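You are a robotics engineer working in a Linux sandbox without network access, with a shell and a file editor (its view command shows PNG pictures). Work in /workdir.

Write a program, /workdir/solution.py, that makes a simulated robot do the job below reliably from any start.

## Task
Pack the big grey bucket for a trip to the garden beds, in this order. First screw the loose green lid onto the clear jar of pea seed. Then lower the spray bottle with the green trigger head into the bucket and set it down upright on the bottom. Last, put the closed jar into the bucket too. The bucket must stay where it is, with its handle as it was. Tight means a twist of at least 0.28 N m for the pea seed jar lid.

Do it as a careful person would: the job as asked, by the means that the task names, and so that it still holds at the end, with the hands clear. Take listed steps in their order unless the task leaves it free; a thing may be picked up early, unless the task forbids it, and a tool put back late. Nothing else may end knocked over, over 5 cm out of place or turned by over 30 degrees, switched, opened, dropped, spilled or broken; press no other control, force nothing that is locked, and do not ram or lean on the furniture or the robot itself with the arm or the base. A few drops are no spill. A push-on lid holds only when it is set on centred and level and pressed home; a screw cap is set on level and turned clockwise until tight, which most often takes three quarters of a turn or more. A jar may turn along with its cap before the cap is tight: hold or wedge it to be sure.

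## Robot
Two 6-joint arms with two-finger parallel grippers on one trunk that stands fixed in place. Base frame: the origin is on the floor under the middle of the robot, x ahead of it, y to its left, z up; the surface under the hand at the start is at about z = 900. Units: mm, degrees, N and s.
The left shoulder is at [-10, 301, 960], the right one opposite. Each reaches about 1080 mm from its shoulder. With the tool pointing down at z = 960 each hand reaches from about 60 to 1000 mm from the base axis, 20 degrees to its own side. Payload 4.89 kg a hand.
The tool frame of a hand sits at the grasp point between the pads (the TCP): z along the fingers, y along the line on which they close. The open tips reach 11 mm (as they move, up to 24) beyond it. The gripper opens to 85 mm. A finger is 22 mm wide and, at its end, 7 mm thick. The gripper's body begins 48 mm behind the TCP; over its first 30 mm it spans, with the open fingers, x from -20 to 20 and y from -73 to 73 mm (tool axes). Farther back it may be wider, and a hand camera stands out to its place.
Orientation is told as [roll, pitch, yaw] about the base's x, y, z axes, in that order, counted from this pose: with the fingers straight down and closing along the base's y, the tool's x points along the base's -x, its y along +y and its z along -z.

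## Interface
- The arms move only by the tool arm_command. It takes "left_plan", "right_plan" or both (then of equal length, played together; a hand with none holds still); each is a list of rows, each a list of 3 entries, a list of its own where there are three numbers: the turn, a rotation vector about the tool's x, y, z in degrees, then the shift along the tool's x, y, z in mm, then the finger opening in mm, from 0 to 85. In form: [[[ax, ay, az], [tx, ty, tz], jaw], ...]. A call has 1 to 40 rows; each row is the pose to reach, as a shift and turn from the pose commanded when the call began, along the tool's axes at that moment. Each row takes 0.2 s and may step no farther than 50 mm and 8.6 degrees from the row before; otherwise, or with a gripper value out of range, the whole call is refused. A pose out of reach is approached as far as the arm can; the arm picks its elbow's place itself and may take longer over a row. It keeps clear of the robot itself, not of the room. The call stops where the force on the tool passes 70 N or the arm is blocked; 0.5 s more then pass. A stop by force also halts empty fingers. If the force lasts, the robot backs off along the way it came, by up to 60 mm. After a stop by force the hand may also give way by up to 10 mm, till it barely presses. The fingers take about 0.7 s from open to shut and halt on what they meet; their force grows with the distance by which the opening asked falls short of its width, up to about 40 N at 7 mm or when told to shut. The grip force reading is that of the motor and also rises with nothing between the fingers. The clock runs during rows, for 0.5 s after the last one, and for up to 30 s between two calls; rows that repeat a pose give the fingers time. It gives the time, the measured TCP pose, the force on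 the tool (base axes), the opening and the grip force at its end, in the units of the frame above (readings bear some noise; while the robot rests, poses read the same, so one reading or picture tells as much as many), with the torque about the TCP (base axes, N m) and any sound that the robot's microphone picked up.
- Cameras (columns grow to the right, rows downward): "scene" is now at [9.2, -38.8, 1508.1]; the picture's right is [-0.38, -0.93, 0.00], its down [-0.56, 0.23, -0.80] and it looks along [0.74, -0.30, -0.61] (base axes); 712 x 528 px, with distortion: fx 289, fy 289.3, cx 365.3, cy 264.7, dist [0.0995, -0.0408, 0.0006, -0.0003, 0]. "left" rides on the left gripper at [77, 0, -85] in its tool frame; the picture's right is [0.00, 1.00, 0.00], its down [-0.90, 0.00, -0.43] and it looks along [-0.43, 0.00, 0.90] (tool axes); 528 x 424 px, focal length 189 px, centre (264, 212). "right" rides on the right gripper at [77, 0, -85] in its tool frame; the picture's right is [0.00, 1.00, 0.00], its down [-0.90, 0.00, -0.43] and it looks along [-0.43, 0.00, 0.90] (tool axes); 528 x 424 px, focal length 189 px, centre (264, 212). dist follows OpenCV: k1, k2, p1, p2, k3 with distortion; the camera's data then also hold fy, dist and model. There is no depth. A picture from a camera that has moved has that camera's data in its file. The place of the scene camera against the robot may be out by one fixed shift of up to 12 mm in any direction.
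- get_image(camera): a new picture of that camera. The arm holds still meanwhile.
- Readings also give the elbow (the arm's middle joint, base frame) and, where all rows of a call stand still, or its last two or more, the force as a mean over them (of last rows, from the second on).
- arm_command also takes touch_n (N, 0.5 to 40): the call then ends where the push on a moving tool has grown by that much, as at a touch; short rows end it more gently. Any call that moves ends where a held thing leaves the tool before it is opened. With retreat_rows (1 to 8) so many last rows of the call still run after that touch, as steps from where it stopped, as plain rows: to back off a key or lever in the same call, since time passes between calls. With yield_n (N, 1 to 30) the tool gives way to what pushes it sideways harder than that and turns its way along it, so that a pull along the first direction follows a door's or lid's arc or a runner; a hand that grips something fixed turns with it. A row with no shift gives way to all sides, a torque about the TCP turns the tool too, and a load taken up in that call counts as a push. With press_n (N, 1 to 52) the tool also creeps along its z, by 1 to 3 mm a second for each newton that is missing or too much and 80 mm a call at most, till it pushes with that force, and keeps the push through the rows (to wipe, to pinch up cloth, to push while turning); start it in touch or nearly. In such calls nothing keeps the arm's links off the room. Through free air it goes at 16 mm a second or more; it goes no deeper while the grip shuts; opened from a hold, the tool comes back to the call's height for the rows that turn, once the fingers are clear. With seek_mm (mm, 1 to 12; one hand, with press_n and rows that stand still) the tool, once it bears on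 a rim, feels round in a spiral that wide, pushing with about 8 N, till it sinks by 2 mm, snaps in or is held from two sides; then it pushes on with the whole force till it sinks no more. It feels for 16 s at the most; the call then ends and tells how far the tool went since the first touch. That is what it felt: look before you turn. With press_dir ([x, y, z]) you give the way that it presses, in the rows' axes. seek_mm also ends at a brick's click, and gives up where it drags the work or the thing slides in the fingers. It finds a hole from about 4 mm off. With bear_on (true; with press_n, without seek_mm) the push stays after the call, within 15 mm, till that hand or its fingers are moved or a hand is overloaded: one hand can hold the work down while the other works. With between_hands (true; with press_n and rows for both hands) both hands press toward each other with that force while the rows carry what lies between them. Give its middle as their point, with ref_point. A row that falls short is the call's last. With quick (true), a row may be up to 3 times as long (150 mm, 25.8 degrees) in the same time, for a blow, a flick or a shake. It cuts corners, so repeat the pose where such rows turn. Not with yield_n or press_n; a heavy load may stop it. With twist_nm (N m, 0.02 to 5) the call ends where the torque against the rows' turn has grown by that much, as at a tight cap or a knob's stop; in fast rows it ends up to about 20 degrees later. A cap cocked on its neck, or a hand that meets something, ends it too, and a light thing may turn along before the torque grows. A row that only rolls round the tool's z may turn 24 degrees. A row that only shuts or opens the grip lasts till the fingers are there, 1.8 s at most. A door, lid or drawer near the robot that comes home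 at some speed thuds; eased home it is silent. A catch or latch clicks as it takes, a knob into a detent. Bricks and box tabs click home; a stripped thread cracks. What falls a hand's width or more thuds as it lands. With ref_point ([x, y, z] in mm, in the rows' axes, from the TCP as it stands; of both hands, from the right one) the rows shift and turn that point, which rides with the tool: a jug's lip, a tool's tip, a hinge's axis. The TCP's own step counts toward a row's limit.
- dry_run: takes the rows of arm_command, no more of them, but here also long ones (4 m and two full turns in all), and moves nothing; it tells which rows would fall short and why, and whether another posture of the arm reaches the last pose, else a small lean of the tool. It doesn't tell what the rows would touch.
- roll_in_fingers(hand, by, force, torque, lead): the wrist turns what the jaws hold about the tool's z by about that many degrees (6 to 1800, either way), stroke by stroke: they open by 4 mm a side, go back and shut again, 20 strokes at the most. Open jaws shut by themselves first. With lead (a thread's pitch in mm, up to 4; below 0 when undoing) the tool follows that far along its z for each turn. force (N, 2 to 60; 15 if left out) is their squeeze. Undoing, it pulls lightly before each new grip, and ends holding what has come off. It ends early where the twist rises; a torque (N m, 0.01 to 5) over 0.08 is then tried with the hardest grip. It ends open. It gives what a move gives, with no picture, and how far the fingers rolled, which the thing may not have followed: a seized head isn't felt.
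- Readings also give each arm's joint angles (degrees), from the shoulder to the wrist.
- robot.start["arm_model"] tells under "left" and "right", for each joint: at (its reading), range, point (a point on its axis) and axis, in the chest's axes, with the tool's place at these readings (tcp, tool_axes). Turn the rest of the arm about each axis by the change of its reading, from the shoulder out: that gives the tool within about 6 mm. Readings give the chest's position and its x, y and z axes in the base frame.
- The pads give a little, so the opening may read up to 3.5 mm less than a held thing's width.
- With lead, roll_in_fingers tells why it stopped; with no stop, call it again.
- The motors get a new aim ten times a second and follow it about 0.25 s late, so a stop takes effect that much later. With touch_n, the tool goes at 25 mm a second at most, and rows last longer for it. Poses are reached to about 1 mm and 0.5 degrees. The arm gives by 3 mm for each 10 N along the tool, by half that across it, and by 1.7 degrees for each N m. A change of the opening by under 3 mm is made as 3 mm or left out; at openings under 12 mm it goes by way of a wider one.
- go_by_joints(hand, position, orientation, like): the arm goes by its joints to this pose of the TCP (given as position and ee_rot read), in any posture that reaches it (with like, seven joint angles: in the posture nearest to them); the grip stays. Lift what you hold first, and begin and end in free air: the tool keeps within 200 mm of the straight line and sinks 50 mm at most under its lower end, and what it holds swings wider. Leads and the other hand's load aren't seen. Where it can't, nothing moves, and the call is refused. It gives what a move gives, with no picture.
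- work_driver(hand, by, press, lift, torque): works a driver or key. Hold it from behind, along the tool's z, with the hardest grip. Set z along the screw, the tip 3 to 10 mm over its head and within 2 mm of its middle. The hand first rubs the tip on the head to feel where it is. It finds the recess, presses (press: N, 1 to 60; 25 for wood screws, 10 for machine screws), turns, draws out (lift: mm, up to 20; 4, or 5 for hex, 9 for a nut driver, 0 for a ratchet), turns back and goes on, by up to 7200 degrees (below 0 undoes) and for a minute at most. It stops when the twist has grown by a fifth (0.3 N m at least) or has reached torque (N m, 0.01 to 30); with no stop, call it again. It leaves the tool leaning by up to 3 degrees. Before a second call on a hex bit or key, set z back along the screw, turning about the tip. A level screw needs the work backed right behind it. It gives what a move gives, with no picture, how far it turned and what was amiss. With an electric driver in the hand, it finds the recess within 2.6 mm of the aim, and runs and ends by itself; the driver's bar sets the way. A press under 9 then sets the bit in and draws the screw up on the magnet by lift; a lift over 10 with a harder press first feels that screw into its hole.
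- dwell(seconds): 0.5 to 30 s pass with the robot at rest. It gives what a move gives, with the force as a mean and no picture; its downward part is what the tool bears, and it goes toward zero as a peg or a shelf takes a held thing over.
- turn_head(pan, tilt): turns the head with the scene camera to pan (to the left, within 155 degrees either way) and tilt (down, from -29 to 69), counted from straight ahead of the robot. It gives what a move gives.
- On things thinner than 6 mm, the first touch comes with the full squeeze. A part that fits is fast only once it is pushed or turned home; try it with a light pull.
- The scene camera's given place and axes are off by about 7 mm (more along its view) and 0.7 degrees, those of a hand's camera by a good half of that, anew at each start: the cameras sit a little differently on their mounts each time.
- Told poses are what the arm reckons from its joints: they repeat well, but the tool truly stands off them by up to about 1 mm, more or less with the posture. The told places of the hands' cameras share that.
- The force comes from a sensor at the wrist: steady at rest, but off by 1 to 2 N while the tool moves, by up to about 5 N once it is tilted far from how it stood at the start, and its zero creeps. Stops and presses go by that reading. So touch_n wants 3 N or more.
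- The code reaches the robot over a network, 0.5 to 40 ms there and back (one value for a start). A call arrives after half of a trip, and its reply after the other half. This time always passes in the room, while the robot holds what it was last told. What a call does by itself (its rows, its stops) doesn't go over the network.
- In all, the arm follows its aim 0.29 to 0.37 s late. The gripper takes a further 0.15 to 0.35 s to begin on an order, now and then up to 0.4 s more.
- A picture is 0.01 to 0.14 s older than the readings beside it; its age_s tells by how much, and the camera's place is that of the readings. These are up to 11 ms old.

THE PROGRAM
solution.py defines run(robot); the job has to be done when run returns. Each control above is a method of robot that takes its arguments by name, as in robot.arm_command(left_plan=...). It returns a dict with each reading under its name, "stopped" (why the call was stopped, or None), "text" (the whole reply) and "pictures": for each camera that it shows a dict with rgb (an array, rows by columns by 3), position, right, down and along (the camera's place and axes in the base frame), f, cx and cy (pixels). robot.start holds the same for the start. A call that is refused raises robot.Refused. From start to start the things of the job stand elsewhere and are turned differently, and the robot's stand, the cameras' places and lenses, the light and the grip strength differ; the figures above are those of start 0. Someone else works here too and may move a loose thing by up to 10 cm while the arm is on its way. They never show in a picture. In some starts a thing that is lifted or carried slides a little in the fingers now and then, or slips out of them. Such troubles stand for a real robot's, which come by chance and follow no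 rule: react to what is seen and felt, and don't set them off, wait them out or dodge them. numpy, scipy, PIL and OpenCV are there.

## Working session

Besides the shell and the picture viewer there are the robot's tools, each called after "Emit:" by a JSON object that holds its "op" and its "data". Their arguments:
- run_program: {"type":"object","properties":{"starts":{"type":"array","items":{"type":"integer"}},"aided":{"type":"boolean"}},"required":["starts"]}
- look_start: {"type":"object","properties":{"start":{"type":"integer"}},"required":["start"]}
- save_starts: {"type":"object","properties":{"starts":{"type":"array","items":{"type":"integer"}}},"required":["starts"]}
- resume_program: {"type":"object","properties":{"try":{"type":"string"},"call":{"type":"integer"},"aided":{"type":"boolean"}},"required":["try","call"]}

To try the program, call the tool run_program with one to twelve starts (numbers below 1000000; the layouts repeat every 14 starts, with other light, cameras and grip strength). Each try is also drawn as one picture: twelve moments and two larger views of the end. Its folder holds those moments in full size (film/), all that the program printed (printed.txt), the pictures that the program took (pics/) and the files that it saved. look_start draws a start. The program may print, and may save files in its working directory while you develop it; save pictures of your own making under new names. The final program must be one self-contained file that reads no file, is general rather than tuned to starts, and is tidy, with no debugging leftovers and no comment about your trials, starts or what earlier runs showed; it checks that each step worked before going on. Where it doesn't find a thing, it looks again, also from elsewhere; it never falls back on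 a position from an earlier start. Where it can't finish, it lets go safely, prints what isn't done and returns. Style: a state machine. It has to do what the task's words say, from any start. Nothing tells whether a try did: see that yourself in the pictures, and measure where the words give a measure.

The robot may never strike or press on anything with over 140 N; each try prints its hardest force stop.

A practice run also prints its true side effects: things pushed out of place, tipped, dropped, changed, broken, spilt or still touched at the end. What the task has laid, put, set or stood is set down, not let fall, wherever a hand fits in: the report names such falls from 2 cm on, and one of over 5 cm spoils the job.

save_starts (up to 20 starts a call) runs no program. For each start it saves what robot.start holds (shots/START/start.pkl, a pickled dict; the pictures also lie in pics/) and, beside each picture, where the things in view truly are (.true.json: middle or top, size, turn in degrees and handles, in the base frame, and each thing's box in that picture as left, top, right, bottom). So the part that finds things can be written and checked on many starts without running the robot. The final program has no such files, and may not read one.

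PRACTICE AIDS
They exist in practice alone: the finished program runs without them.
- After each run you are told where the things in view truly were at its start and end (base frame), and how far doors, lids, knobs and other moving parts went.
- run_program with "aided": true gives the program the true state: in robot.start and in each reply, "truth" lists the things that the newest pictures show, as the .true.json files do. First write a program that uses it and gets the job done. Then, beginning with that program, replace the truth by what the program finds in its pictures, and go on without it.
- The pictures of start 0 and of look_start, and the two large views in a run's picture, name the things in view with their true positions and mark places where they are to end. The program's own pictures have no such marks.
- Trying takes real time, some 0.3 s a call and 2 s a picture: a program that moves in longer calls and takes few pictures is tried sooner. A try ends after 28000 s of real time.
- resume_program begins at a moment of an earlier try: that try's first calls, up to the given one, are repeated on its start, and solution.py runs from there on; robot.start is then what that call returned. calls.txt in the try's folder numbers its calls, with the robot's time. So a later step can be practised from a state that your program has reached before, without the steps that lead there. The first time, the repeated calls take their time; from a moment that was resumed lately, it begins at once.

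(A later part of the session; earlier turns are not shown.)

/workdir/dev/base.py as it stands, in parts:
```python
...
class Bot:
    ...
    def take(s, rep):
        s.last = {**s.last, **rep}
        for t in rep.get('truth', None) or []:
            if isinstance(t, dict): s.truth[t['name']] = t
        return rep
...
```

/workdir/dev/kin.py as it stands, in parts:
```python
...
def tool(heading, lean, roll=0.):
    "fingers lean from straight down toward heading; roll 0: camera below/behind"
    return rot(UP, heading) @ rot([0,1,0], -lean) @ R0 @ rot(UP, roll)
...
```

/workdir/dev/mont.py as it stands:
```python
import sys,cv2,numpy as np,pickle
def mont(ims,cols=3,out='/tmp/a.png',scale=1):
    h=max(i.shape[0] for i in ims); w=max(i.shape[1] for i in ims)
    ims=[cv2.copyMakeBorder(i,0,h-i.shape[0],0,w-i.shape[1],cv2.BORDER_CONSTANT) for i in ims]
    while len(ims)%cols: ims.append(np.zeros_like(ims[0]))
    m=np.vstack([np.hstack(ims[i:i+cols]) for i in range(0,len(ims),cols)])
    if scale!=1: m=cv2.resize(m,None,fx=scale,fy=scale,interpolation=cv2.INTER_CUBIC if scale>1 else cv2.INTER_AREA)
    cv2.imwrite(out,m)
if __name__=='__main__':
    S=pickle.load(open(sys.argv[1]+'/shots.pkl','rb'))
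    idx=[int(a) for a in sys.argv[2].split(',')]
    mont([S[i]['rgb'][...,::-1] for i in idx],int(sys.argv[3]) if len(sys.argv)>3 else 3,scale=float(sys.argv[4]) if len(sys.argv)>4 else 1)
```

View /tmp/a.png

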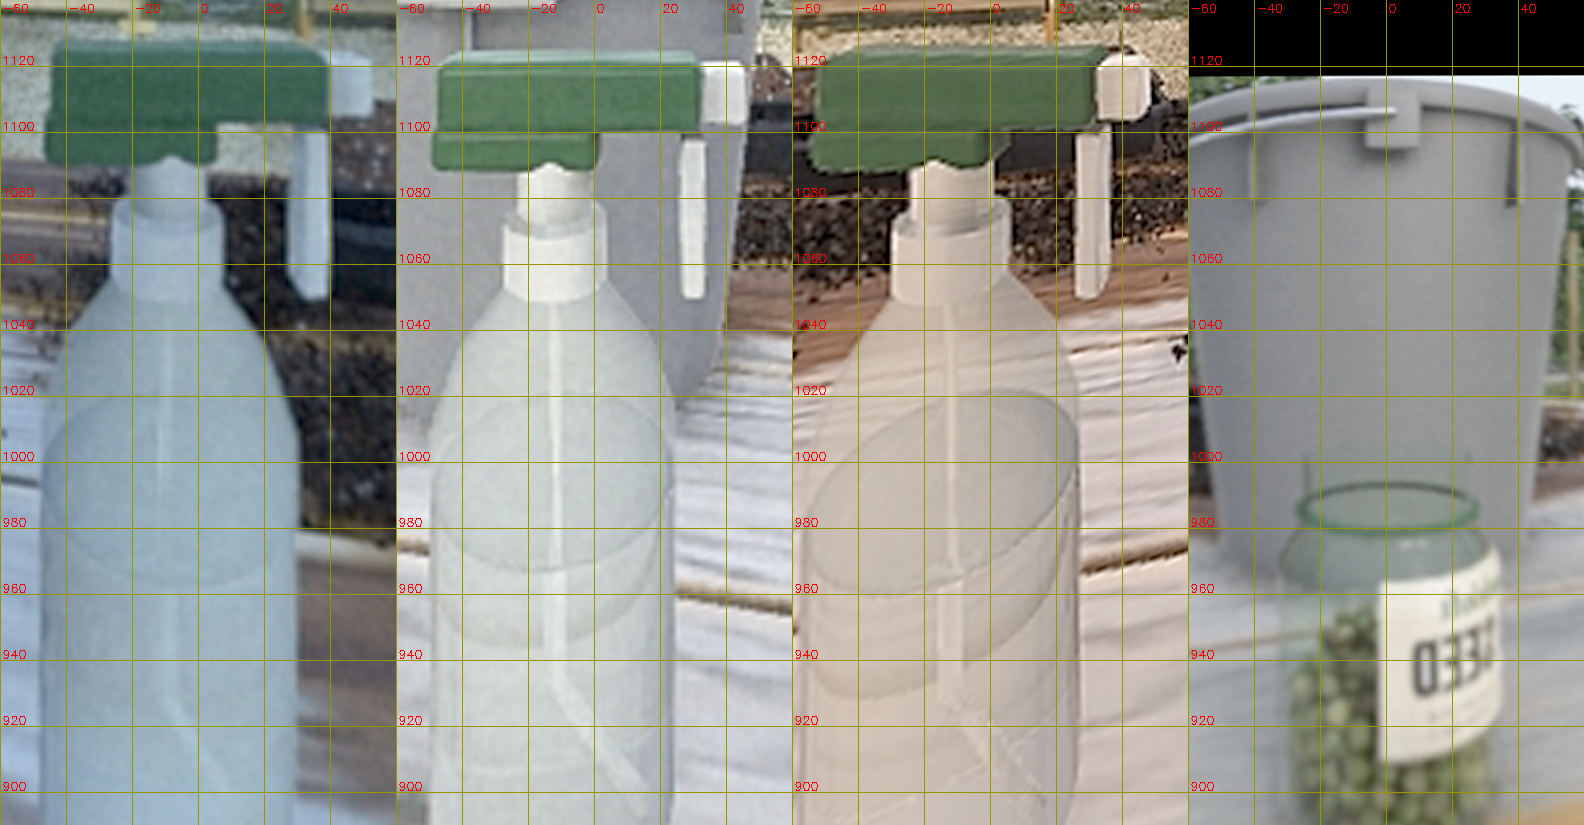

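```bash
mkdir -p /workdir/src; cd /workdir; cat > src/a_head.py <<'EOF'
"""Pack the bucket: screw the lid onto the pea jar, stand the spray bottle in the bucket, add the jar.

Lengths are in mm and angles in degrees, in the base frame unless a name says otherwise.
"""
import math
from collections import namedtuple

import cv2
import numpy as np
from scipy.optimize import least_squares
from scipy.spatial.transform import Rotation

# ---------------------------------------------------------------------------------------------
# The things. Heights count from the surface that a thing stands on.
# ---------------------------------------------------------------------------------------------
TABLE = 900.0
TABLE_X, TABLE_Y = (300.0, 1100.0), (-800.0, 600.0)     # the part of the top that is searched

LID_RADIUS, LID_HEIGHT = 28.6, 14.8
JAR_RADIUS, JAR_HEIGHT, JAR_CLOSED_HEIGHT = 34.0, 103.0, 106.8
BAND_RADIUS, BAND_HEIGHTS = 28.0, (86.0, 89.0)          # the green band under the jar's neck
BOTTLE_RADIUS, BOTTLE_HEIGHT = 37.0, 225.0
HEAD_WIDTH, HEAD_MIDDLE = 24.0, 212.0
BUCKET_HEIGHT, BUCKET_FLOOR = 265.0, 4.0
BUCKET_FOOT_RADIUS, BUCKET_RIM_RADIUS = 101.0, 136.0

UP = np.array([0.0, 0.0, 1.0])
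FINGERS_DOWN = np.diag([-1.0, 1.0, -1.0])
CAMERA_ON_TOOL = np.array([77.0, 0.0, -85.0])


class Trouble(Exception):
    """A step did not work."""


# ---------------------------------------------------------------------------------------------
# Geometry
# ---------------------------------------------------------------------------------------------
def unit(v):
    return v / np.linalg.norm(v, axis=-1, keepdims=True)


def wrap(angle):
    return (angle + 180.0) % 360.0 - 180.0


def turn(axis, angle):
    return Rotation.from_rotvec(np.multiply(axis, angle), degrees=True).as_matrix()


def toward(heading):
    return np.array([math.cos(math.radians(heading)), math.sin(math.radians(heading)), 0.0])


def heading_of(v):
    return math.degrees(math.atan2(v[1], v[0]))


def at_height(p, z):
    return np.array([p[0], p[1], z], float)


def apart(a, b):
    """Distance as seen from above."""
    return math.hypot(a[0] - b[0], a[1] - b[1])


def circle(radius, z, count=48):
    a = np.linspace(0.0, 2.0 * math.pi, count, endpoint=False)
    return np.c_[radius * np.cos(a), radius * np.sin(a), np.full(count, float(z))]


def lattice(xs, ys, zs):
    return np.stack(np.meshgrid(xs, ys, zs, indexing="ij"), -1).reshape(-1, 3).astype(float)


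class Place(namedtuple("Place", "p R")):
    """Position and axes of a thing or a tool."""

    def carry(self, points):
        return points @ self.R.T + self.p

    def local(self, points):
        return (points - self.p) @ self.R

    @property
    def heading(self):
        return heading_of(self.R[:, 0])

    @property
    def tilt(self):
        return math.degrees(math.acos(np.clip(self.R[2, 2], -1.0, 1.0)))


def standing(x, y, z=TABLE, heading=0.0):
    return Place(np.array([x, y, z], float), turn(UP, heading))


EOF
cat > src/b_vision.py <<'EOF'
# ---------------------------------------------------------------------------------------------
# Seeing. A shape is a list of convex parts, each given by its corners in the thing's own frame.
# ---------------------------------------------------------------------------------------------
LID_SHAPE = [np.r_[circle(LID_RADIUS, 0.0), circle(LID_RADIUS, LID_HEIGHT - 1.0),
                   circle(LID_RADIUS - 1.0, LID_HEIGHT)]]
BAND_SHAPE = [np.r_[circle(BAND_RADIUS, BAND_HEIGHTS[0]), circle(BAND_RADIUS, BAND_HEIGHTS[1])]]
HEAD_SHAPE = [np.r_[lattice([-35, 44], [-12, 12], [203, 221]), lattice([-35, 44], [-8, 8], [225])],
              lattice([-36, 13], [-10, 10], [191, 203])]

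Edges = namedtuple("Edges", "points pixels normals")    # model points and where they were seen
Sighting = namedtuple("Sighting", "place support view edges")


class Camera:
    """What is known of one camera: its white level and how it sits off its told place."""

    def __init__(self, picture):
        self.offset = np.zeros(6)
        self.white = np.ones(3)
        view = View(picture, self)
        pixels = view.project(lattice(range(380, 680, 10), range(-350, 350, 10), [TABLE]))
        wood = view.sample(view.rgb, pixels[view.shows(pixels)])
        level = np.median(wood.mean(1))
        wood = wood[wood.mean(1) > 0.75 * level]
        unclipped = wood[wood.max(1) < 250.0]
        cast = np.median(unclipped / unclipped.mean(1, keepdims=True), 0) if len(unclipped) > 30 else 1.0
        self.white = self.white * cast * level


class View:
    """One picture, with colours counted from the white of the table."""

    def __init__(self, picture, camera):
        self.camera = camera
        self.told = Place(np.asarray(picture["position"], float),
                          np.column_stack([picture[axis] for axis in ("right", "down", "along")]))
        self.focal = np.array([picture["f"], picture.get("fy", picture["f"])])
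        self.centre = np.array([picture["cx"], picture["cy"]]) - 0.5
        self.distortion = np.asarray(picture.get("dist", np.zeros(5)), float)
        self.rgb = (picture["rgb"] / camera.white).astype(np.float32)
        self.smooth = cv2.GaussianBlur(self.rgb, (0, 0), 0.7)
        red, green, blue = cv2.split(self.smooth)
        self.green = (green - np.maximum(red, blue)) / (green + 0.1)

    def eye(self, offset=None):
        offset = self.camera.offset if offset is None else offset
        return Place(self.told.carry(offset[:3]), self.told.R @ turn(offset[3:], 1.0))

    def project(self, points, offset=None):
        local = self.eye(offset).local(points)
        x, y = (local[..., i] / np.maximum(local[..., 2], 1.0) for i in (0, 1))
        k1, k2, p1, p2, k3 = self.distortion
        r2 = np.minimum(x * x + y * y, 2.5)
        gain = 1.0 + r2 * (k1 + r2 * (k2 + r2 * k3))
        bent = np.stack([x * gain + 2 * p1 * x * y + p2 * (r2 + 2 * x * x),
                         y * gain + 2 * p2 * x * y + p1 * (r2 + 2 * y * y)], -1)
        return bent * self.focal + self.centre

    def on_level(self, pixel, z):
        """The point at height z that a pixel shows, or None."""
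        flat = np.reshape((np.asarray(pixel, float) - self.centre) / self.focal, (1, 1, 2))
        eye = self.eye()
        ray = eye.R @ np.append(cv2.undistortPoints(flat, np.eye(3), self.distortion).ravel(), 1.0)
        return eye.p + ray * (z - eye.p[2]) / ray[2] if ray[2] * (z - eye.p[2]) > 0 else None

    def shows(self, pixels):
        rows, columns = self.green.shape
        return np.all((pixels > 2) & (pixels < (columns - 3, rows - 3)), -1)

    @staticmethod
    def sample(image, pixels):
        """Bilinear values of an image at any array of pixel positions."""
        flat = np.clip(pixels.reshape(-1, 2), -1e4, 1e4).astype(np.float32)
        padded = np.resize(flat, (len(flat) // 512 + 1, 512, 2))
        values = cv2.remap(image, padded, None, cv2.INTER_LINEAR, borderMode=cv2.BORDER_REPLICATE)
        return values.reshape((-1,) + image.shape[2:])[:len(flat)].reshape(pixels.shape[:-1] + image.shape[2:])

    def outline(self, shape, place):
        """Points round the silhouette of a shape, with their pixels and outward normals."""
        hulls = []
        for part in shape:
            pixels = self.project(place.carry(part)).astype(np.float32)
            order = cv2.convexHull(pixels, returnPoints=False).ravel()
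            hulls.append((part[order], pixels[order]))
        found = []
        for corners, pixels in hulls:
            sides = np.roll(pixels, -1, 0) - pixels
            ends = np.r_[0.0, np.cumsum(np.linalg.norm(sides, axis=1))]
            along = np.linspace(0.0, ends[-1], int(np.clip(ends[-1] / 1.5, 24, 160)), endpoint=False)
            i = np.searchsorted(ends, along, "right") - 1
            share = (along - ends[i]) / np.maximum(ends[i + 1] - ends[i], 1e-9)
            points = corners[i] + share[:, None] * (np.roll(corners, -1, 0)[i] - corners[i])
            normals = unit(np.c_[sides[i, 1], -sides[i, 0]] + 1e-9)
            seen = self.project(place.carry(points))
            free = [all(other is pixels or cv2.pointPolygonTest(other, tuple(q), False) < 0 for _, other in hulls)
                    for q in seen + 1.5 * normals]
            found.append((points[free], seen[free], normals[free]))
        return Edges(*map(np.concatenate, zip(*found)))

    def green_edges(self, outline, reach):
        """Where, within reach of an outline, green gives way to something else."""
        steps = np.arange(-reach - 2.0, reach + 2.01, 0.25)
        probes = outline.pixels[:, None] + steps[:, None] * outline.normals[:, None]
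        green = self.sample(self.green, probes)
        fall = np.minimum(green[:, :-10], 0.25) - np.maximum(green[:, 10:], 0.0)
        rough = np.argmax(fall - 0.003 * np.abs(steps[5:-5]), 1)
        colour = self.sample(self.smooth, probes)
        change = np.linalg.norm(colour[:, 7:-3] - colour[:, 3:-7], axis=2)
        weights = change ** 4 * (np.abs(np.arange(change.shape[1]) - rough[:, None]) <= 7) + 1e-12
        shift = weights @ steps[5:-5] / weights.sum(1)
        good = (fall[np.arange(len(rough)), rough] > 0.07) & self.shows(outline.pixels)
        pixels = outline.pixels + shift[:, None] * outline.normals
        return Edges(outline.points[good], pixels[good], outline.normals[good])

    def misfit(self, edges, place, offset=None):
        return np.sum((self.project(place.carry(edges.points), offset) - edges.pixels) * edges.normals, 1)

    def fit(self, shape, placing, guess, reaches=(6.0, 4.0, 2.0, 2.0)):
        """Adjusts the numbers in guess until placing(*numbers) lays a green shape over its picture."""
        numbers = np.array(guess, float)
        for reach in reaches:
            outline = self.outline(shape, placing(*numbers))
            edges = self.green_edges(outline, reach)
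            if len(edges.points) < 8:
                return Sighting(placing(*guess), 0.0, self, edges)
            start = numbers
            numbers = least_squares(
                lambda v: np.r_[self.misfit(edges, placing(*v)), 0.05 * (v - start)],
                start, loss="cauchy", f_scale=reach / 4.0, max_nfev=20).x
        place = placing(*numbers)
        close = np.abs(self.misfit(edges, place)) < 1.0
        return Sighting(place, close.sum() / len(outline.points), self, Edges(*(a[close] for a in edges)))

    def green_patches(self):
        """The pixels of each solid green patch."""
        mask = cv2.morphologyEx((self.green > 0.13).astype(np.uint8), cv2.MORPH_OPEN, np.ones((3, 3), np.uint8))
        count, labels, stats, _ = cv2.connectedComponentsWithStats(mask)
        return [np.argwhere(labels == i)[:, ::-1].astype(float)
                for i in range(1, count) if stats[i, cv2.CC_STAT_AREA] >= 30]

    def overlap(self, patch, shape, place):
        """Intersection over union of a patch and the silhouette of a shape."""
        drawn = np.zeros(self.green.shape, np.uint8)
        for part in shape:
            pixels = np.clip(self.project(place.carry(part)), -2000, 2000)
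            cv2.fillConvexPoly(drawn, cv2.convexHull(np.round(pixels * 8).astype(np.int32)), 1, shift=3)
        shared = drawn[patch[:, 1].astype(int), patch[:, 0].astype(int)].sum()
        return shared / (len(patch) + drawn.sum() - shared)


def on_table(point):
    return point is not None and TABLE_X[0] < point[0] < TABLE_X[1] and TABLE_Y[0] < point[1] < TABLE_Y[1]


def best_sighting(sightings, least):
    best = max(sightings, key=lambda s: s.support, default=None)
    return best if best and best.support >= least else None


def find_lid(view, floor=TABLE):
    """The lid, lying level with its lower edge at the height floor."""
    sightings = []
    for patch in view.green_patches():
        middle = view.on_level(patch.mean(0), floor + LID_HEIGHT / 2)
        if on_table(middle) and view.overlap(patch, LID_SHAPE, standing(*middle[:2], floor)) > 0.5:
            sightings.append(view.fit(LID_SHAPE, lambda x, y: standing(x, y, floor), middle[:2]))
    return best_sighting(sightings, 0.6)


def find_bottle(view, floor=TABLE):
    """The upright spray bottle, known by its head; the place's x axis points to the nozzle."""
    sightings = []
    for patch in view.green_patches():
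        middle = view.on_level(patch.mean(0), floor + HEAD_MIDDLE)
        if not on_table(middle):
            continue
        guesses = [(*(middle - 2.0 * toward(heading))[:2], heading) for heading in range(0, 360, 10)]
        overlaps = [view.overlap(patch, HEAD_SHAPE, standing(x, y, floor, h)) for x, y, h in guesses]
        if max(overlaps) > 0.45:
            first = int(np.argmax(overlaps))
            ways = [view.fit(HEAD_SHAPE, lambda x, y, h: standing(x, y, floor, h), guesses[i])
                    for i in (first, first - 18)]
            sightings.append(max(ways, key=lambda s: s.support + nozzle_evidence(view, s.place)))
    return best_sighting(sightings, 0.5)


def nozzle_evidence(view, bottle):
    """How plain and white the picture is where the nozzle should be."""
    colours = view.sample(view.rgb, view.project(bottle.carry(lattice([49, 52, 55], [-4, 0, 4], [212, 217, 222]))))
    return float(np.median(np.minimum(colours.min(1), 1.0)))


def find_open_jar(view):
    """The open jar, known by the green band round its neck."""
    step = 1.5
    xs, ys = np.arange(*TABLE_X, step), np.arange(*TABLE_Y, step)
    pixels = view.project(lattice(xs, ys, [TABLE + np.mean(BAND_HEIGHTS)]))
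    plan = (np.clip(view.sample(view.green, pixels), 0.0, 0.2) * view.shows(pixels)).reshape(len(xs), len(ys))
    radius = np.hypot(*np.mgrid[-26:27, -26:27]) * step
    band, beside = np.abs(radius - 26.8) < 1.6, (np.abs(radius - 34.0) < 2.5) | (np.abs(radius - 19.5) < 2.5)
    score = cv2.filter2D(plan, -1, (band / band.sum() - beside / beside.sum()).astype(np.float32))
    i, j = np.unravel_index(np.argmax(score), score.shape)
    if score[i, j] < 0.03:
        return None
    return view.fit(BAND_SHAPE, standing, (xs[i], ys[j]), reaches=(3.0, 2.0, 2.0))


def calibrate(camera, series):
    """Finds how a hand's camera sits, from lists of sightings of things that stood still."""
    spread = np.array([3.0, 3.0, 3.0, 0.35, 0.35, 0.35])

    def misfits(numbers):
        offset, moves = numbers[:6], numbers[6:].reshape(-1, 2)
        errors = [offset / spread]
        for sightings, move in zip(series, moves):
            place = Place(sightings[-1].place.p + np.append(move, 0.0), sightings[-1].place.R)
            errors += [s.view.misfit(s.edges, place, offset) * 12.0 / math.sqrt(len(s.edges.points))
                       for s in sightings]
        return np.concatenate(errors)

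    camera.offset = least_squares(misfits, np.r_[camera.offset, np.zeros(2 * len(series))]).x[:6]


EOF
cat > dev/vis.py <<'EOF'
import sys,pickle,json,time; sys.path.insert(0,'/workdir/dev')
from mont import mont
for _f in ('a_head','b_vision'): exec(open(f'/workdir/src/{_f}.py').read())
np.set_printoptions(suppress=True,linewidth=200,precision=1)
STARTS=[53,33,48,44,1,14,18,8]
def load(s):
    st=pickle.load(open(f'/workdir/shots/{s}/start.pkl','rb'))
    cams={c:Camera(st['pictures'][c]) for c in st['pictures']}
    S=pickle.load(open(f'/workdir/runs/008_start{s}/shots.pkl','rb'))
    return cams,S
def true_bottle(T):
    t=T['plant mister']; h=t['yaw']+180; return np.array(t['centre'][:2])-10*toward(h)[:2],h
def crop(s,shape,size=260,half=None):
    v=s.view; o=v.outline(shape,s.place); c=o.pixels.mean(0); half=half or max(20,np.ptp(o.pixels,axis=0).max()*0.75); k=size/(2*half)
    M=np.array([[k,0,size/2-k*c[0]],[0,k,size/2-k*c[1]]])
    im=cv2.warpAffine((np.clip(v.rgb[...,::-1]*200,0,255)).astype(np.uint8),M,(size,size),flags=cv2.INTER_CUBIC)
    for q in o.pixels: cv2.circle(im,tuple(np.round(M@[*q,1]).astype(int)),0,(255,0,255),-1)
    for q in s.edges.pixels: cv2.circle(im,tuple(np.round(M@[*q,1]).astype(int)),0,(0,255,255),-1)
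    return im
EOF
cat > /tmp/t.py <<'EOF'
exec(open("dev/vis.py").read())
ims=[]
for s in STARTS:
    cams,S=load(s); T=S[-1]['truth']; print('start',s)
    for i,p in enumerate(S):
        if i and np.allclose(p['position'],S[i-1]['position'],atol=2): continue
        v=View(p,cams[p['cam']]); t0=time.time(); out=f" {i} {p['cam']} {p['tag']}:"
        if p['tag'] in ('scene','jar'):
            r=find_open_jar(v); out+=' jar '+(f"{r.place.p[:2]-T['pea seed jar']['centre'][:2]} {r.support:.2f}" if r else 'None')
            if r and s in (53,48): ims.append(crop(r,BAND_SHAPE))
        if p['tag'] in ('scene','lid'):
            r=find_lid(v); out+=' lid '+(f"{r.place.p[:2]-T['pea seed jar lid']['centre'][:2]} {r.support:.2f}" if r else 'None')
            if r and s in (53,48): ims.append(crop(r,LID_SHAPE))
        if p['tag'] in ('scene','head'):
            r=find_bottle(v); c,h=true_bottle(T); out+=' bot '+(f"{r.place.p[:2]-c} {wrap(r.place.heading-h):.0f} {r.support:.2f}" if r else 'None')
            if r and s in (53,48): ims.append(crop(r,HEAD_SHAPE))
        if p['tag']!='bucket': print(out,end=';')
    print()
mont(ims,6)
EOF
time python3 /tmp/t.py
```

```text
start 53
 0 scene scene: jar [-11.6   3.1] 0.39 lid [-8.4 12.2] 0.92 bot [-0.4 -5.1] 2 0.92; 2 left jar: jar [6.2 2. ] 0.43; 3 left jar: jar [ 0.3 -1.5] 0.35; 4 left jar: jar [9.1 2.2] 0.47; 5 left jar: jar [-1.5  4. ] 0.38; 6 left lid: lid None; 7 left lid: lid None; 9 right jar: jar [-2.1 -1.9] 0.52; 10 right jar: jar [ 3.6 -3.8] 0.38; 11 right jar: jar [ 2.4 -1.5] 0.38; 12 right head: bot None; 14 right head: bot [1.1 1.4] -1 0.61; 15 right head: bot [ 2.6 -0.2] -1 0.88; 16 right head: bot [11.8  8.5] -176 0.50;
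start 33
 0 scene scene: jar [-13.4   3.6] 0.25 lid [-13.    3.9] 0.98 bot [ 2.4 -1. ] 0 0.88; 2 left jar: jar [ 4.8 -0.5] 0.53; 3 left jar: jar [-3.3 -4.9] 0.87; 4 left jar: jar [ 3.9 -1.2] 0.93; 5 left jar: jar [1.3 5.1] 0.79; 6 left lid: lid [ 6.2 -0.7] 0.89; 7 left lid: lid [ 5.5 -1.5] 0.88; 9 right jar: jar [-5.8  0.7] 0.43; 10 right jar: jar [ 0.1 -2. ] 0.45; 11 right jar: jar [ 4.  -2.2] 0.44; 14 right head: bot [ 86.5 699. ] 15 0.92; 15 right head: bot [1.3 3. ] -1 0.87; 16 right head: bot [2.  2.9] -2 0.84;
start 48
 0 scene scene: jar [ 4.5 -6.4] 0.38 lid [ 5.2 -1.6] 0.96 bot [15.2 -7.2] 1 0.96; 2 left jar: jar [-5.   0.1] 0.59; 3 left jar: jar [1.3 2.7] 0.73; 4 left jar: jar [-4.6  1.5] 0.83; 5 left jar: jar [-2.3 -3.4] 0.71; 6 left lid: lid [-4.5  1.1] 0.91; 7 left lid: lid [-3.8  1.2] 0.77; 9 right jar: jar [ 2.4 -1. ] 0.52; 10 right jar: jar [1.8 3.8] 0.38; 11 right jar: jar [-5.   0.7] 0.44; 14 right head: bot [ 95.3 682.4] -146 0.84; 15 right head: bot [ 3.6 -4.6] 1 0.85; 16 right head: bot [9.8 9.2] -13 0.61;
start 44
 0 scene scene: jar [-66.8 203. ] 0.87 lid [ 5.  22.6] 0.95 bot [15. 14.] 5 0.85; 1 left jar: jar [ 3.3 -0.6] 0.50; 2 left jar: jar [ 1. -2.] 0.50; 3 left jar: jar [ 1.3 -0.4] 0.64; 4 left jar: jar [1.6 0.6] 0.45; 5 left lid: lid [2.5 0.4] 0.81; 6 left lid: lid None; 8 right jar: jar [-2.6  4.2] 0.47; 9 right jar: jar [-1.2 -1.9] 0.76; 10 right jar: jar [ 3.1 -1.3] 0.77; 13 right head: bot [ 69.7 640.1] 157 0.85; 14 right head: bot [2.  0.9] 1 0.63; 15 right head: bot None;
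start 1
 0 scene scene: jar [-19.6 -14.5] 0.28 lid [-20.2 -18.3] 0.98 bot None; 2 left jar: jar [-3.1  5.8] 0.57; 3 left jar: jar [ 2.4 -0.3] 0.76; 4 left jar: jar [-1.8  4.9] 0.92; 5 left jar: jar [-4.3  0.9] 0.79; 6 left lid: lid [-1.7  5.6] 0.91; 7 left lid: lid [-1.5  4.7] 0.89; 9 right jar: jar [-0.   1.1] 0.56; 10 right jar: jar [-1.1 -0.2] 0.46; 11 right jar: jar [ 0.8 -2.8] 0.48; 12 right head: bot None; 14 right head: bot [ 64. 649.] 178 0.72; 15 right head: bot [2.2 0.8] 1 0.90; 16 right head: bot [5.7 3. ] 1 0.74;
start 14
 0 scene scene: jar [-15.4  13.6] 0.40 lid [-6.  14.8] 0.94 bot [6.8 5.4] 5 0.67; 2 left jar: jar [2.3 3.2] 0.55; 3 left jar: jar [ 2.  -4.8] 0.49; 4 left jar: jar [4.4 1.9] 0.75; 5 left jar: jar [-0.   3.6] 0.52; 6 left lid: lid [5.6 1.4] 0.86; 7 left lid: lid None; 9 right jar: jar [4.4 0. ] 0.57; 10 right jar: jar [0.2 3. ] 0.57; 11 right jar: jar [-2.2 -0.6] 0.67; 14 right head: bot [5.8 5.9] -1 0.83; 15 right head: bot [ 1.1 -3.1] 0 0.78; 16 right head: bot [27.3 -2.3] -4 0.69;
start 18
 0 scene scene: jar [ -0.9 -12. ] 0.38 lid [ -0.2 -15.4] 0.98 bot [-3.7 -6.2] 3 0.78; 2 left jar: jar [2.9 1.8] 0.46; 3 left jar: jar [ 0.6 -2.7] 0.54; 4 left jar: jar [ 2.3 -1. ] 0.52; 5 left jar: jar [0.6 1.7] 0.46; 6 left lid: lid [2.6 0.3] 0.87; 7 left lid: lid [ 2.5 -0.2] 0.60; 9 right jar: jar [-0.6 -3.5] 0.52; 10 right jar: jar [0.6 1.6] 0.48; 11 right jar: jar [-0.8 -0.4] 0.70; 14 right head: bot [4.1 0.5] -1 0.83; 15 right head: bot [-0.4  0.6] 0 0.68; 16 right head: bot [11.1 -4.5] -1 0.75;
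start 8
 0 scene scene: jar [  2.8 -12.3] 0.58 lid [ -0.8 -18.4] 1.00 bot [ 10.6 -19.3] 2 0.95; 2 left jar: jar [ 2.3 -0.5] 0.71; 3 left jar: jar [-0.2 -1.4] 0.49; 4 left jar: jar [2.6 1.3] 0.85; 5 left jar: jar [0.2 1.9] 0.56; 6 left lid: lid [ 2.7 -0. ] 0.92; 7 left lid: lid [3. 1.] 0.90; 9 right jar: jar [0.1 3.5] 0.54; 10 right jar: jar [-1.3 -0.1] 0.61; 11 right jar: jar [ 1.1 -1.1] 0.71; 14 right head: bot [2.5 6. ] -180 0.58; 15 right head: bot None; 16 right head: bot [5.6 3.4] -5 0.67;
real	0m7.291s
user	0m11.746s
sys	0m0.652s
```

View /tmp/a.png

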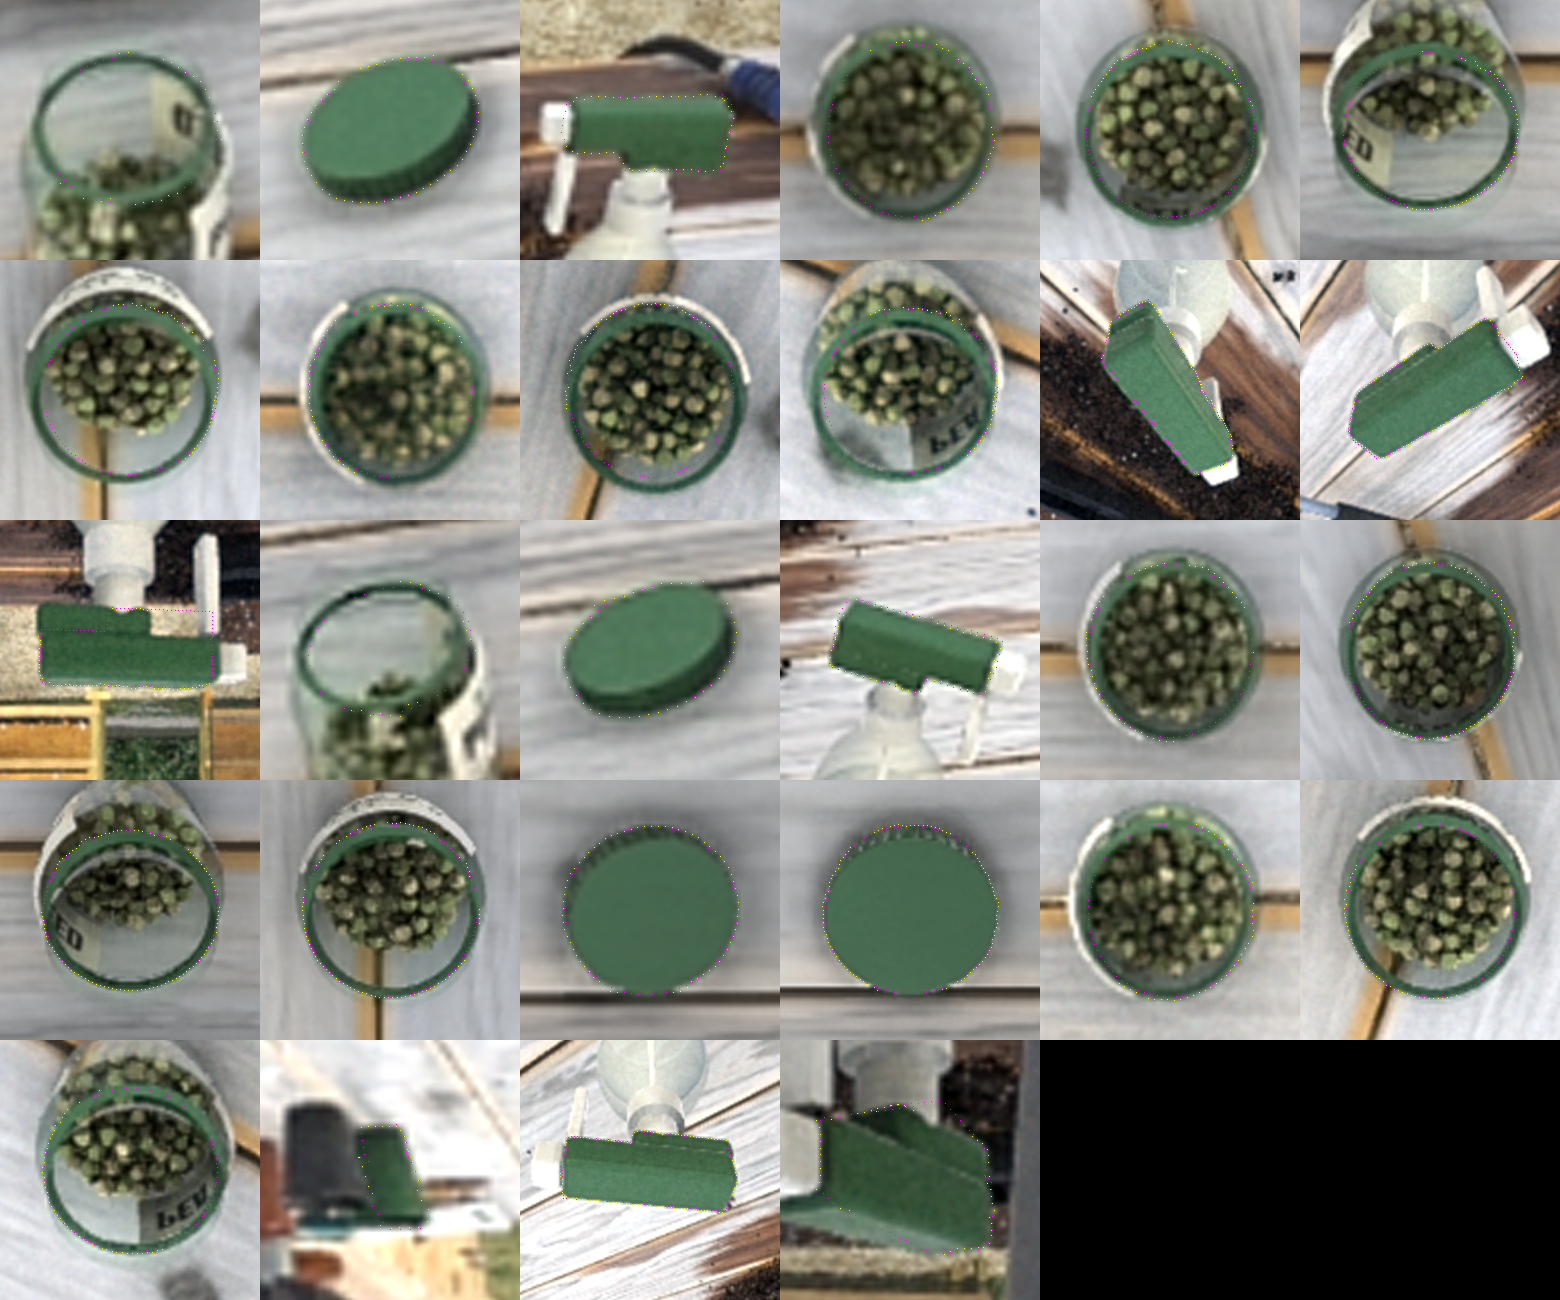

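```bash
cd /workdir; python3 - <<'EOF'
import re
s=open('src/b_vision.py').read()
s=s.replace('''LID_SHAPE = [np.r_[circle(LID_RADIUS, 0.0), circle(LID_RADIUS, LID_HEIGHT - 1.0),
                   circle(LID_RADIUS - 1.0, LID_HEIGHT)]]
BAND_SHAPE = [np.r_[circle(BAND_RADIUS, BAND_HEIGHTS[0]), circle(BAND_RADIUS, BAND_HEIGHTS[1])]]
''','''LID_SHAPE = [np.r_[circle(LID_RADIUS, 0.0), circle(LID_RADIUS, LID_HEIGHT - 1.0),
                   circle(LID_RADIUS - 1.0, LID_HEIGHT)]]
BAND_SHAPE = [circle(BAND_RADIUS, BAND_HEIGHT)]
''')
s=s.replace('''        self.green = (green - np.maximum(red, blue)) / (green + 0.1)
''','''        self.excess = green - np.maximum(red, blue)
        self.green = self.excess / (green + 0.1)
''')
a=s.index('    def misfit(self'); b=s.index('    def green_patches')
s=s[:a]+'''    def green_lines(self, outline, reach):
        """Where, within reach of an outline, a thin green line runs."""
        steps = np.arange(-reach - 4.0, reach + 4.01, 0.25)
        probes = outline.pixels[:, None] + steps[:, None] * outline.normals[:, None]
        excess = np.maximum(self.sample(self.excess, probes), 0.0)
        ridge = excess[:, 14:-14] - (excess[:, :-28] + excess[:, 28:]) / 2
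        height = ridge.max(1)
        weights = np.maximum(ridge - 0.5 * height[:, None], 0.0) + 1e-12
        weights *= np.abs(np.arange(ridge.shape[1]) - ridge.argmax(1)[:, None]) <= 10
        shift = weights @ steps[14:-14] / weights.sum(1)
        good = (height > 0.025) & self.shows(outline.pixels)
        pixels = outline.pixels + shift[:, None] * outline.normals
        return Edges(outline.points[good], pixels[good], outline.normals[good])

    def misfit(self, edges, place, offset=None):
        return np.sum((self.project(place.carry(edges.points), offset) - edges.pixels) * edges.normals, 1)

    def adjust(self, edges, guess, freedom, slack):
        """Shifts and turns a place to fit edges; freedom is the leeway of its x, y, z and three turns."""
        free = np.flatnonzero(freedom)

        def moved(numbers):
            change = np.zeros(6)
            change[free] = numbers * np.take(freedom, free)
            return Place(guess.p + change[:3], turn(change[3:], 1.0) @ guess.R)

        fit = least_squares(lambda v: np.r_[self.misfit(edges, moved(v)), 0.5 * v],
                            np.zeros(len(free)), loss="cauchy", f_scale=slack, max_nfev=25)
        return moved(fit.x)

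    def fit(self, shape, guess, freedom, trace, reaches=(6.0, 4.0, 2.0, 2.0)):
        """Lays a shape over its picture, which trace finds near an outline."""
        place, loose = guess, np.maximum(freedom, (0, 0, 5, 0, 0, 0))
        for reach in reaches:
            outline = self.outline(shape, place)
            edges = trace(outline, reach)
            if len(edges.points) < 10:
                return Sighting(guess, 0.0, self, edges)
            place = self.adjust(edges, place, loose, reach / 4.0)
        close = np.abs(self.misfit(edges, place)) < 1.0
        edges = Edges(*(column[close] for column in edges))
        rise = place.p[2] - guess.p[2]
        if not freedom[2]:
            eye = self.eye().p
            if abs(rise) > 8.0 + 0.1 * abs(eye[2] - guess.p[2]):
                return Sighting(guess, 0.0, self, edges)
            place = self.adjust(edges, Place(place.p - rise * UP, place.R), freedom, 4.0)
        return Sighting(place, close.sum() / len(outline.points), self, edges)

'''+s[b:]
s=s.replace('Edges = namedtuple','''SLIDING, SLIDING_AND_TURNING = (30, 30, 0, 0, 0, 0), (30, 30, 0, 0, 0, 30)

Edges = namedtuple''',1)
s=s.replace('view.fit(LID_SHAPE, lambda x, y: standing(x, y, floor), middle[:2])','view.fit(LID_SHAPE, standing(*middle[:2], floor), SLIDING, view.green_edges)')
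s=s.replace('''        guesses = [(*(middle - 2.0 * toward(heading))[:2], heading) for heading in range(0, 360, 10)]
        overlaps = [view.overlap(patch, HEAD_SHAPE, standing(x, y, floor, h)) for x, y, h in guesses]''','''        guesses = [standing(*(middle - 2.0 * toward(h))[:2], floor, h) for h in range(0, 360, 10)]
        overlaps = [view.overlap(patch, HEAD_SHAPE, guess) for guess in guesses]''')
s=s.replace('''view.fit(HEAD_SHAPE, lambda x, y, h: standing(x, y, floor, h), guesses[i])''','''view.fit(HEAD_SHAPE, guesses[i], SLIDING_AND_TURNING, view.green_edges)''')
s=s.replace('TABLE + np.mean(BAND_HEIGHTS)','TABLE + BAND_HEIGHT').replace('np.abs(radius - 26.8) < 1.6','np.abs(radius - BAND_RADIUS) < 1.6')
s=s.replace('view.fit(BAND_SHAPE, standing, (xs[i], ys[j]), reaches=(3.0, 2.0, 2.0))','view.fit(BAND_SHAPE, standing(xs[i], ys[j]), SLIDING, view.green_lines, (3.0, 2.0, 2.0))')
open('src/b_vision.py','w').write(s)
s=open('src/a_head.py').read()
s=s.replace('BAND_RADIUS, BAND_HEIGHTS = 28.0, (86.0, 89.0)         ','BAND_RADIUS, BAND_HEIGHT = 26.5, 87.5                   ')
open('src/a_head.py','w').write(s)
EOF
cat > /tmp/t.py <<'EOF'
exec(open("dev/vis.py").read())
data=[]
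for s in STARTS:
    cams,S=load(s); T=S[-1]['truth']
    for cam in ('left','right'):
        ser={'jar':[],'lid':[],'head':[]}
        for i,p in enumerate(S):
            if p['cam']!=cam or np.allclose(p['position'],S[i-1]['position'],atol=2): continue
            v=View(p,cams[cam]); r=None
            if p['tag']=='jar': r=find_open_jar(v); tr=T['pea seed jar']['centre']
            if p['tag']=='lid': r=find_lid(v); tr=T['pea seed jar lid']['centre']
            if p['tag']=='head' and i<len(S)-1: r=find_bottle(v); tr=true_bottle(T)[0]
            if r and apart(r.place.p,tr)<20 and r.support>.4: ser[p['tag']].append(r)
            elif p['tag'] in('jar','lid'): print('miss',s,i,p['tag'],r and r.support)
        data.append((s,cam,cams[cam],ser,T))
        c=cams[cam]; calibrate(c,[x for k,x in ser.items() if x and k!='head'])
        out=f'{s} {cam} {c.offset}'
        for k,x in ser.items():
            tr={'jar':T['pea seed jar']['centre'],'lid':T['pea seed jar lid']['centre'],'head':true_bottle(T)[0]}[k][:2]
            out+=' '+k+' '+''.join(f"{r.view.adjust(r.edges,r.place,SLIDING,4).p[:2]-tr}{r.support:.2f} " for r in x)
        print(out)
# free dimensions, true places
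def res(v):
    e=[]
    for j,(s,cam,c,ser,T) in enumerate(data):
        off=v[8+6*j:14+6*j]; e.append(off/np.array([3,3,3,.35,.35,.35]))
        for k,x in ser.items():
            for r in x:
                P=r.edges.points.copy()
                if k=='jar': P[:,:2]*=1+v[0]/BAND_RADIUS; P[:,2]+=v[1]; pl=standing(*T['pea seed jar']['centre'][:2])
                elif k=='lid': P[:,:2]*=1+v[2]/LID_RADIUS; P[:,2]*=1+v[3]/LID_HEIGHT; pl=standing(*T['pea seed jar lid']['centre'][:2])
                else:
                    cc,h=true_bottle(T); pl=standing(*cc,TABLE,h)
                    if abs(wrap(h-r.place.heading))>20: continue
                    P[:,0]+=v[4]+v[5]*P[:,0]/40; P[:,1]*=1+v[6]/12; P[:,2]+=v[7]
                e.append(r.view.misfit(r.edges._replace(points=P),pl,off)*12/math.sqrt(len(P)))
    return np.concatenate(e)
f=least_squares(res,np.zeros(8+6*len(data)),max_nfev=8); np.set_printoptions(precision=2); print(f.x[:8])
EOF
time python3 /tmp/t.py
```

```text
53 left [-0.7 -4.2  9.1  0.7  0.3 -0.2] jar [0.8 0.6]1.00 [1.  0.3]1.00 [0.6 0.7]1.00 [1.1 0.8]0.92  lid [1.2 0.6]1.00 [1.1 0.7]0.92  head 
53 right [-1.8 -1.5 12.6  0.3  0.5 -0. ] jar [0.6 1.2]0.96 [0.4 1.2]1.00 [0.5 1.3]0.95  lid  head [1.9 3.4]0.80 [2.  2.6]0.85 
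33 left [ 2.9 -3.2 -5.2  0.5 -0.3 -0.5] jar [-0.1  0.3]1.00 [-0.   0.3]1.00 [-0.7  0.5]1.00 [-0.1  0.8]0.97  lid [-0.7  0.5]0.89 [-0.3  0.3]0.87  head 
33 right [-3.  -0.8  9.2 -0.2  0.2  0. ] jar [0.6 0. ]1.00 [0.6 0.1]1.00 [0.6 0.1]0.98  lid  head [0.9 0.3]0.87 
48 left [-1.9  1.6  3.9 -0.2  0.2 -0. ] jar [-1.5  0.2]1.00 [-1.5 -0.1]1.00 [-1.8  0.1]1.00 [-1.3  0.1]0.91  lid [-1.7 -0.5]0.91 [-1.4 -0.2]0.82  head 
48 right [-0.3 -3.8  8.8  0.1  0.6  0.1] jar [-0.1  0.2]1.00 [-0.2  0.2]1.00 [-0.1  0.3]1.00  lid  head [4.8 9.7]0.84 [ 0.5 -1.1]0.93 
44 left [-0.2 -1.7  4.6  0.1 -0.   0.2] jar [ 0.6 -0.4]1.00 [ 0.6 -0.3]1.00 [-0.  -0.2]1.00 [0.5 0.1]0.98  lid [-0.2 -0.1]0.93 [ 0.3 -0.3]0.86  head 
44 right [-3.2 -0.1  3.  -0.1  0.2 -0.1] jar [0.7 0.3]1.00 [0.6 0.3]1.00 [0.7 0.4]1.00  lid  head [ 1.2 -1.3]0.88 
1 left [-2.8 -0.5 -1.5 -0.2 -0.2 -0. ] jar [-1.3  1.2]0.99 [-0.8  1.2]1.00 [-1.3  1.4]1.00 [-0.8  1.7]0.98  lid [-1.4  1.4]0.91 [-1.8  1.3]0.87  head 
1 right [-2.1 -1.8  8.6 -0.1  0.2 -0.2] jar [-0.2  0.2]1.00 [-0.3  0.2]1.00 [-0.3  0.3]1.00  lid  head [ 0.5 -0.5]0.90 
14 left [-1.4 -3.6  2.8  0.3 -0.1 -0.1] jar [0.6 0.1]0.78 [ 0.7 -0.1]0.97 [0.3 0.2]0.98 [0.8 0.3]0.84  lid [0.4 0.3]0.86 [0.6 0.2]0.89  head 
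14 right [ 0.8 -4.   3.4 -0.1 -0.1 -0.1] jar [0.4 1. ]0.94 [0.4 1. ]1.00 [0.3 1. ]1.00  lid  head [2.4 2.9]0.86 [-2.9  2.4]0.76 
18 left [-0.  -2.7  4.4  0.2 -0.1 -0.3] jar [ 0.2 -0.6]1.00 [ 0.1 -0.6]0.97 [-0.4 -0.6]1.00 [-0.  -0.4]0.98  lid [-0.7 -0.5]0.91 [-0.2 -0.5]0.86  head 
18 right [-0.9 -2.   4.8  0.1  0.5 -0. ] jar [ 0.3 -0.1]1.00 [ 0.1 -0.1]0.99 [0.2 0. ]1.00  lid  head [ 1.9 -0.1]0.84 [-0.9  3.9]0.86 
8 left [-1.4 -3.4  2.1 -0.3  0.3  0.6] jar [0.6 0.3]1.00 [0.8 0.3]1.00 [0.4 0.6]1.00 [0.8 0.7]0.98  lid [0.6 0.5]0.94 [0.6 0.3]0.95  head 
8 right [-1.8 -0.5  2.4  0.1  0.1 -0.2] jar [0.2 0.5]1.00 [0.1 0.5]1.00 [0.1 0.6]1.00  lid  head [2.  2.3]0.92 [1.7 0. ]0.91 
[ 0.53  0.23  0.16  0.73  0.53 -1.97 -0.94  2.03]
real	0m11.709s
user	0m16.814s
sys	0m1.181s
```

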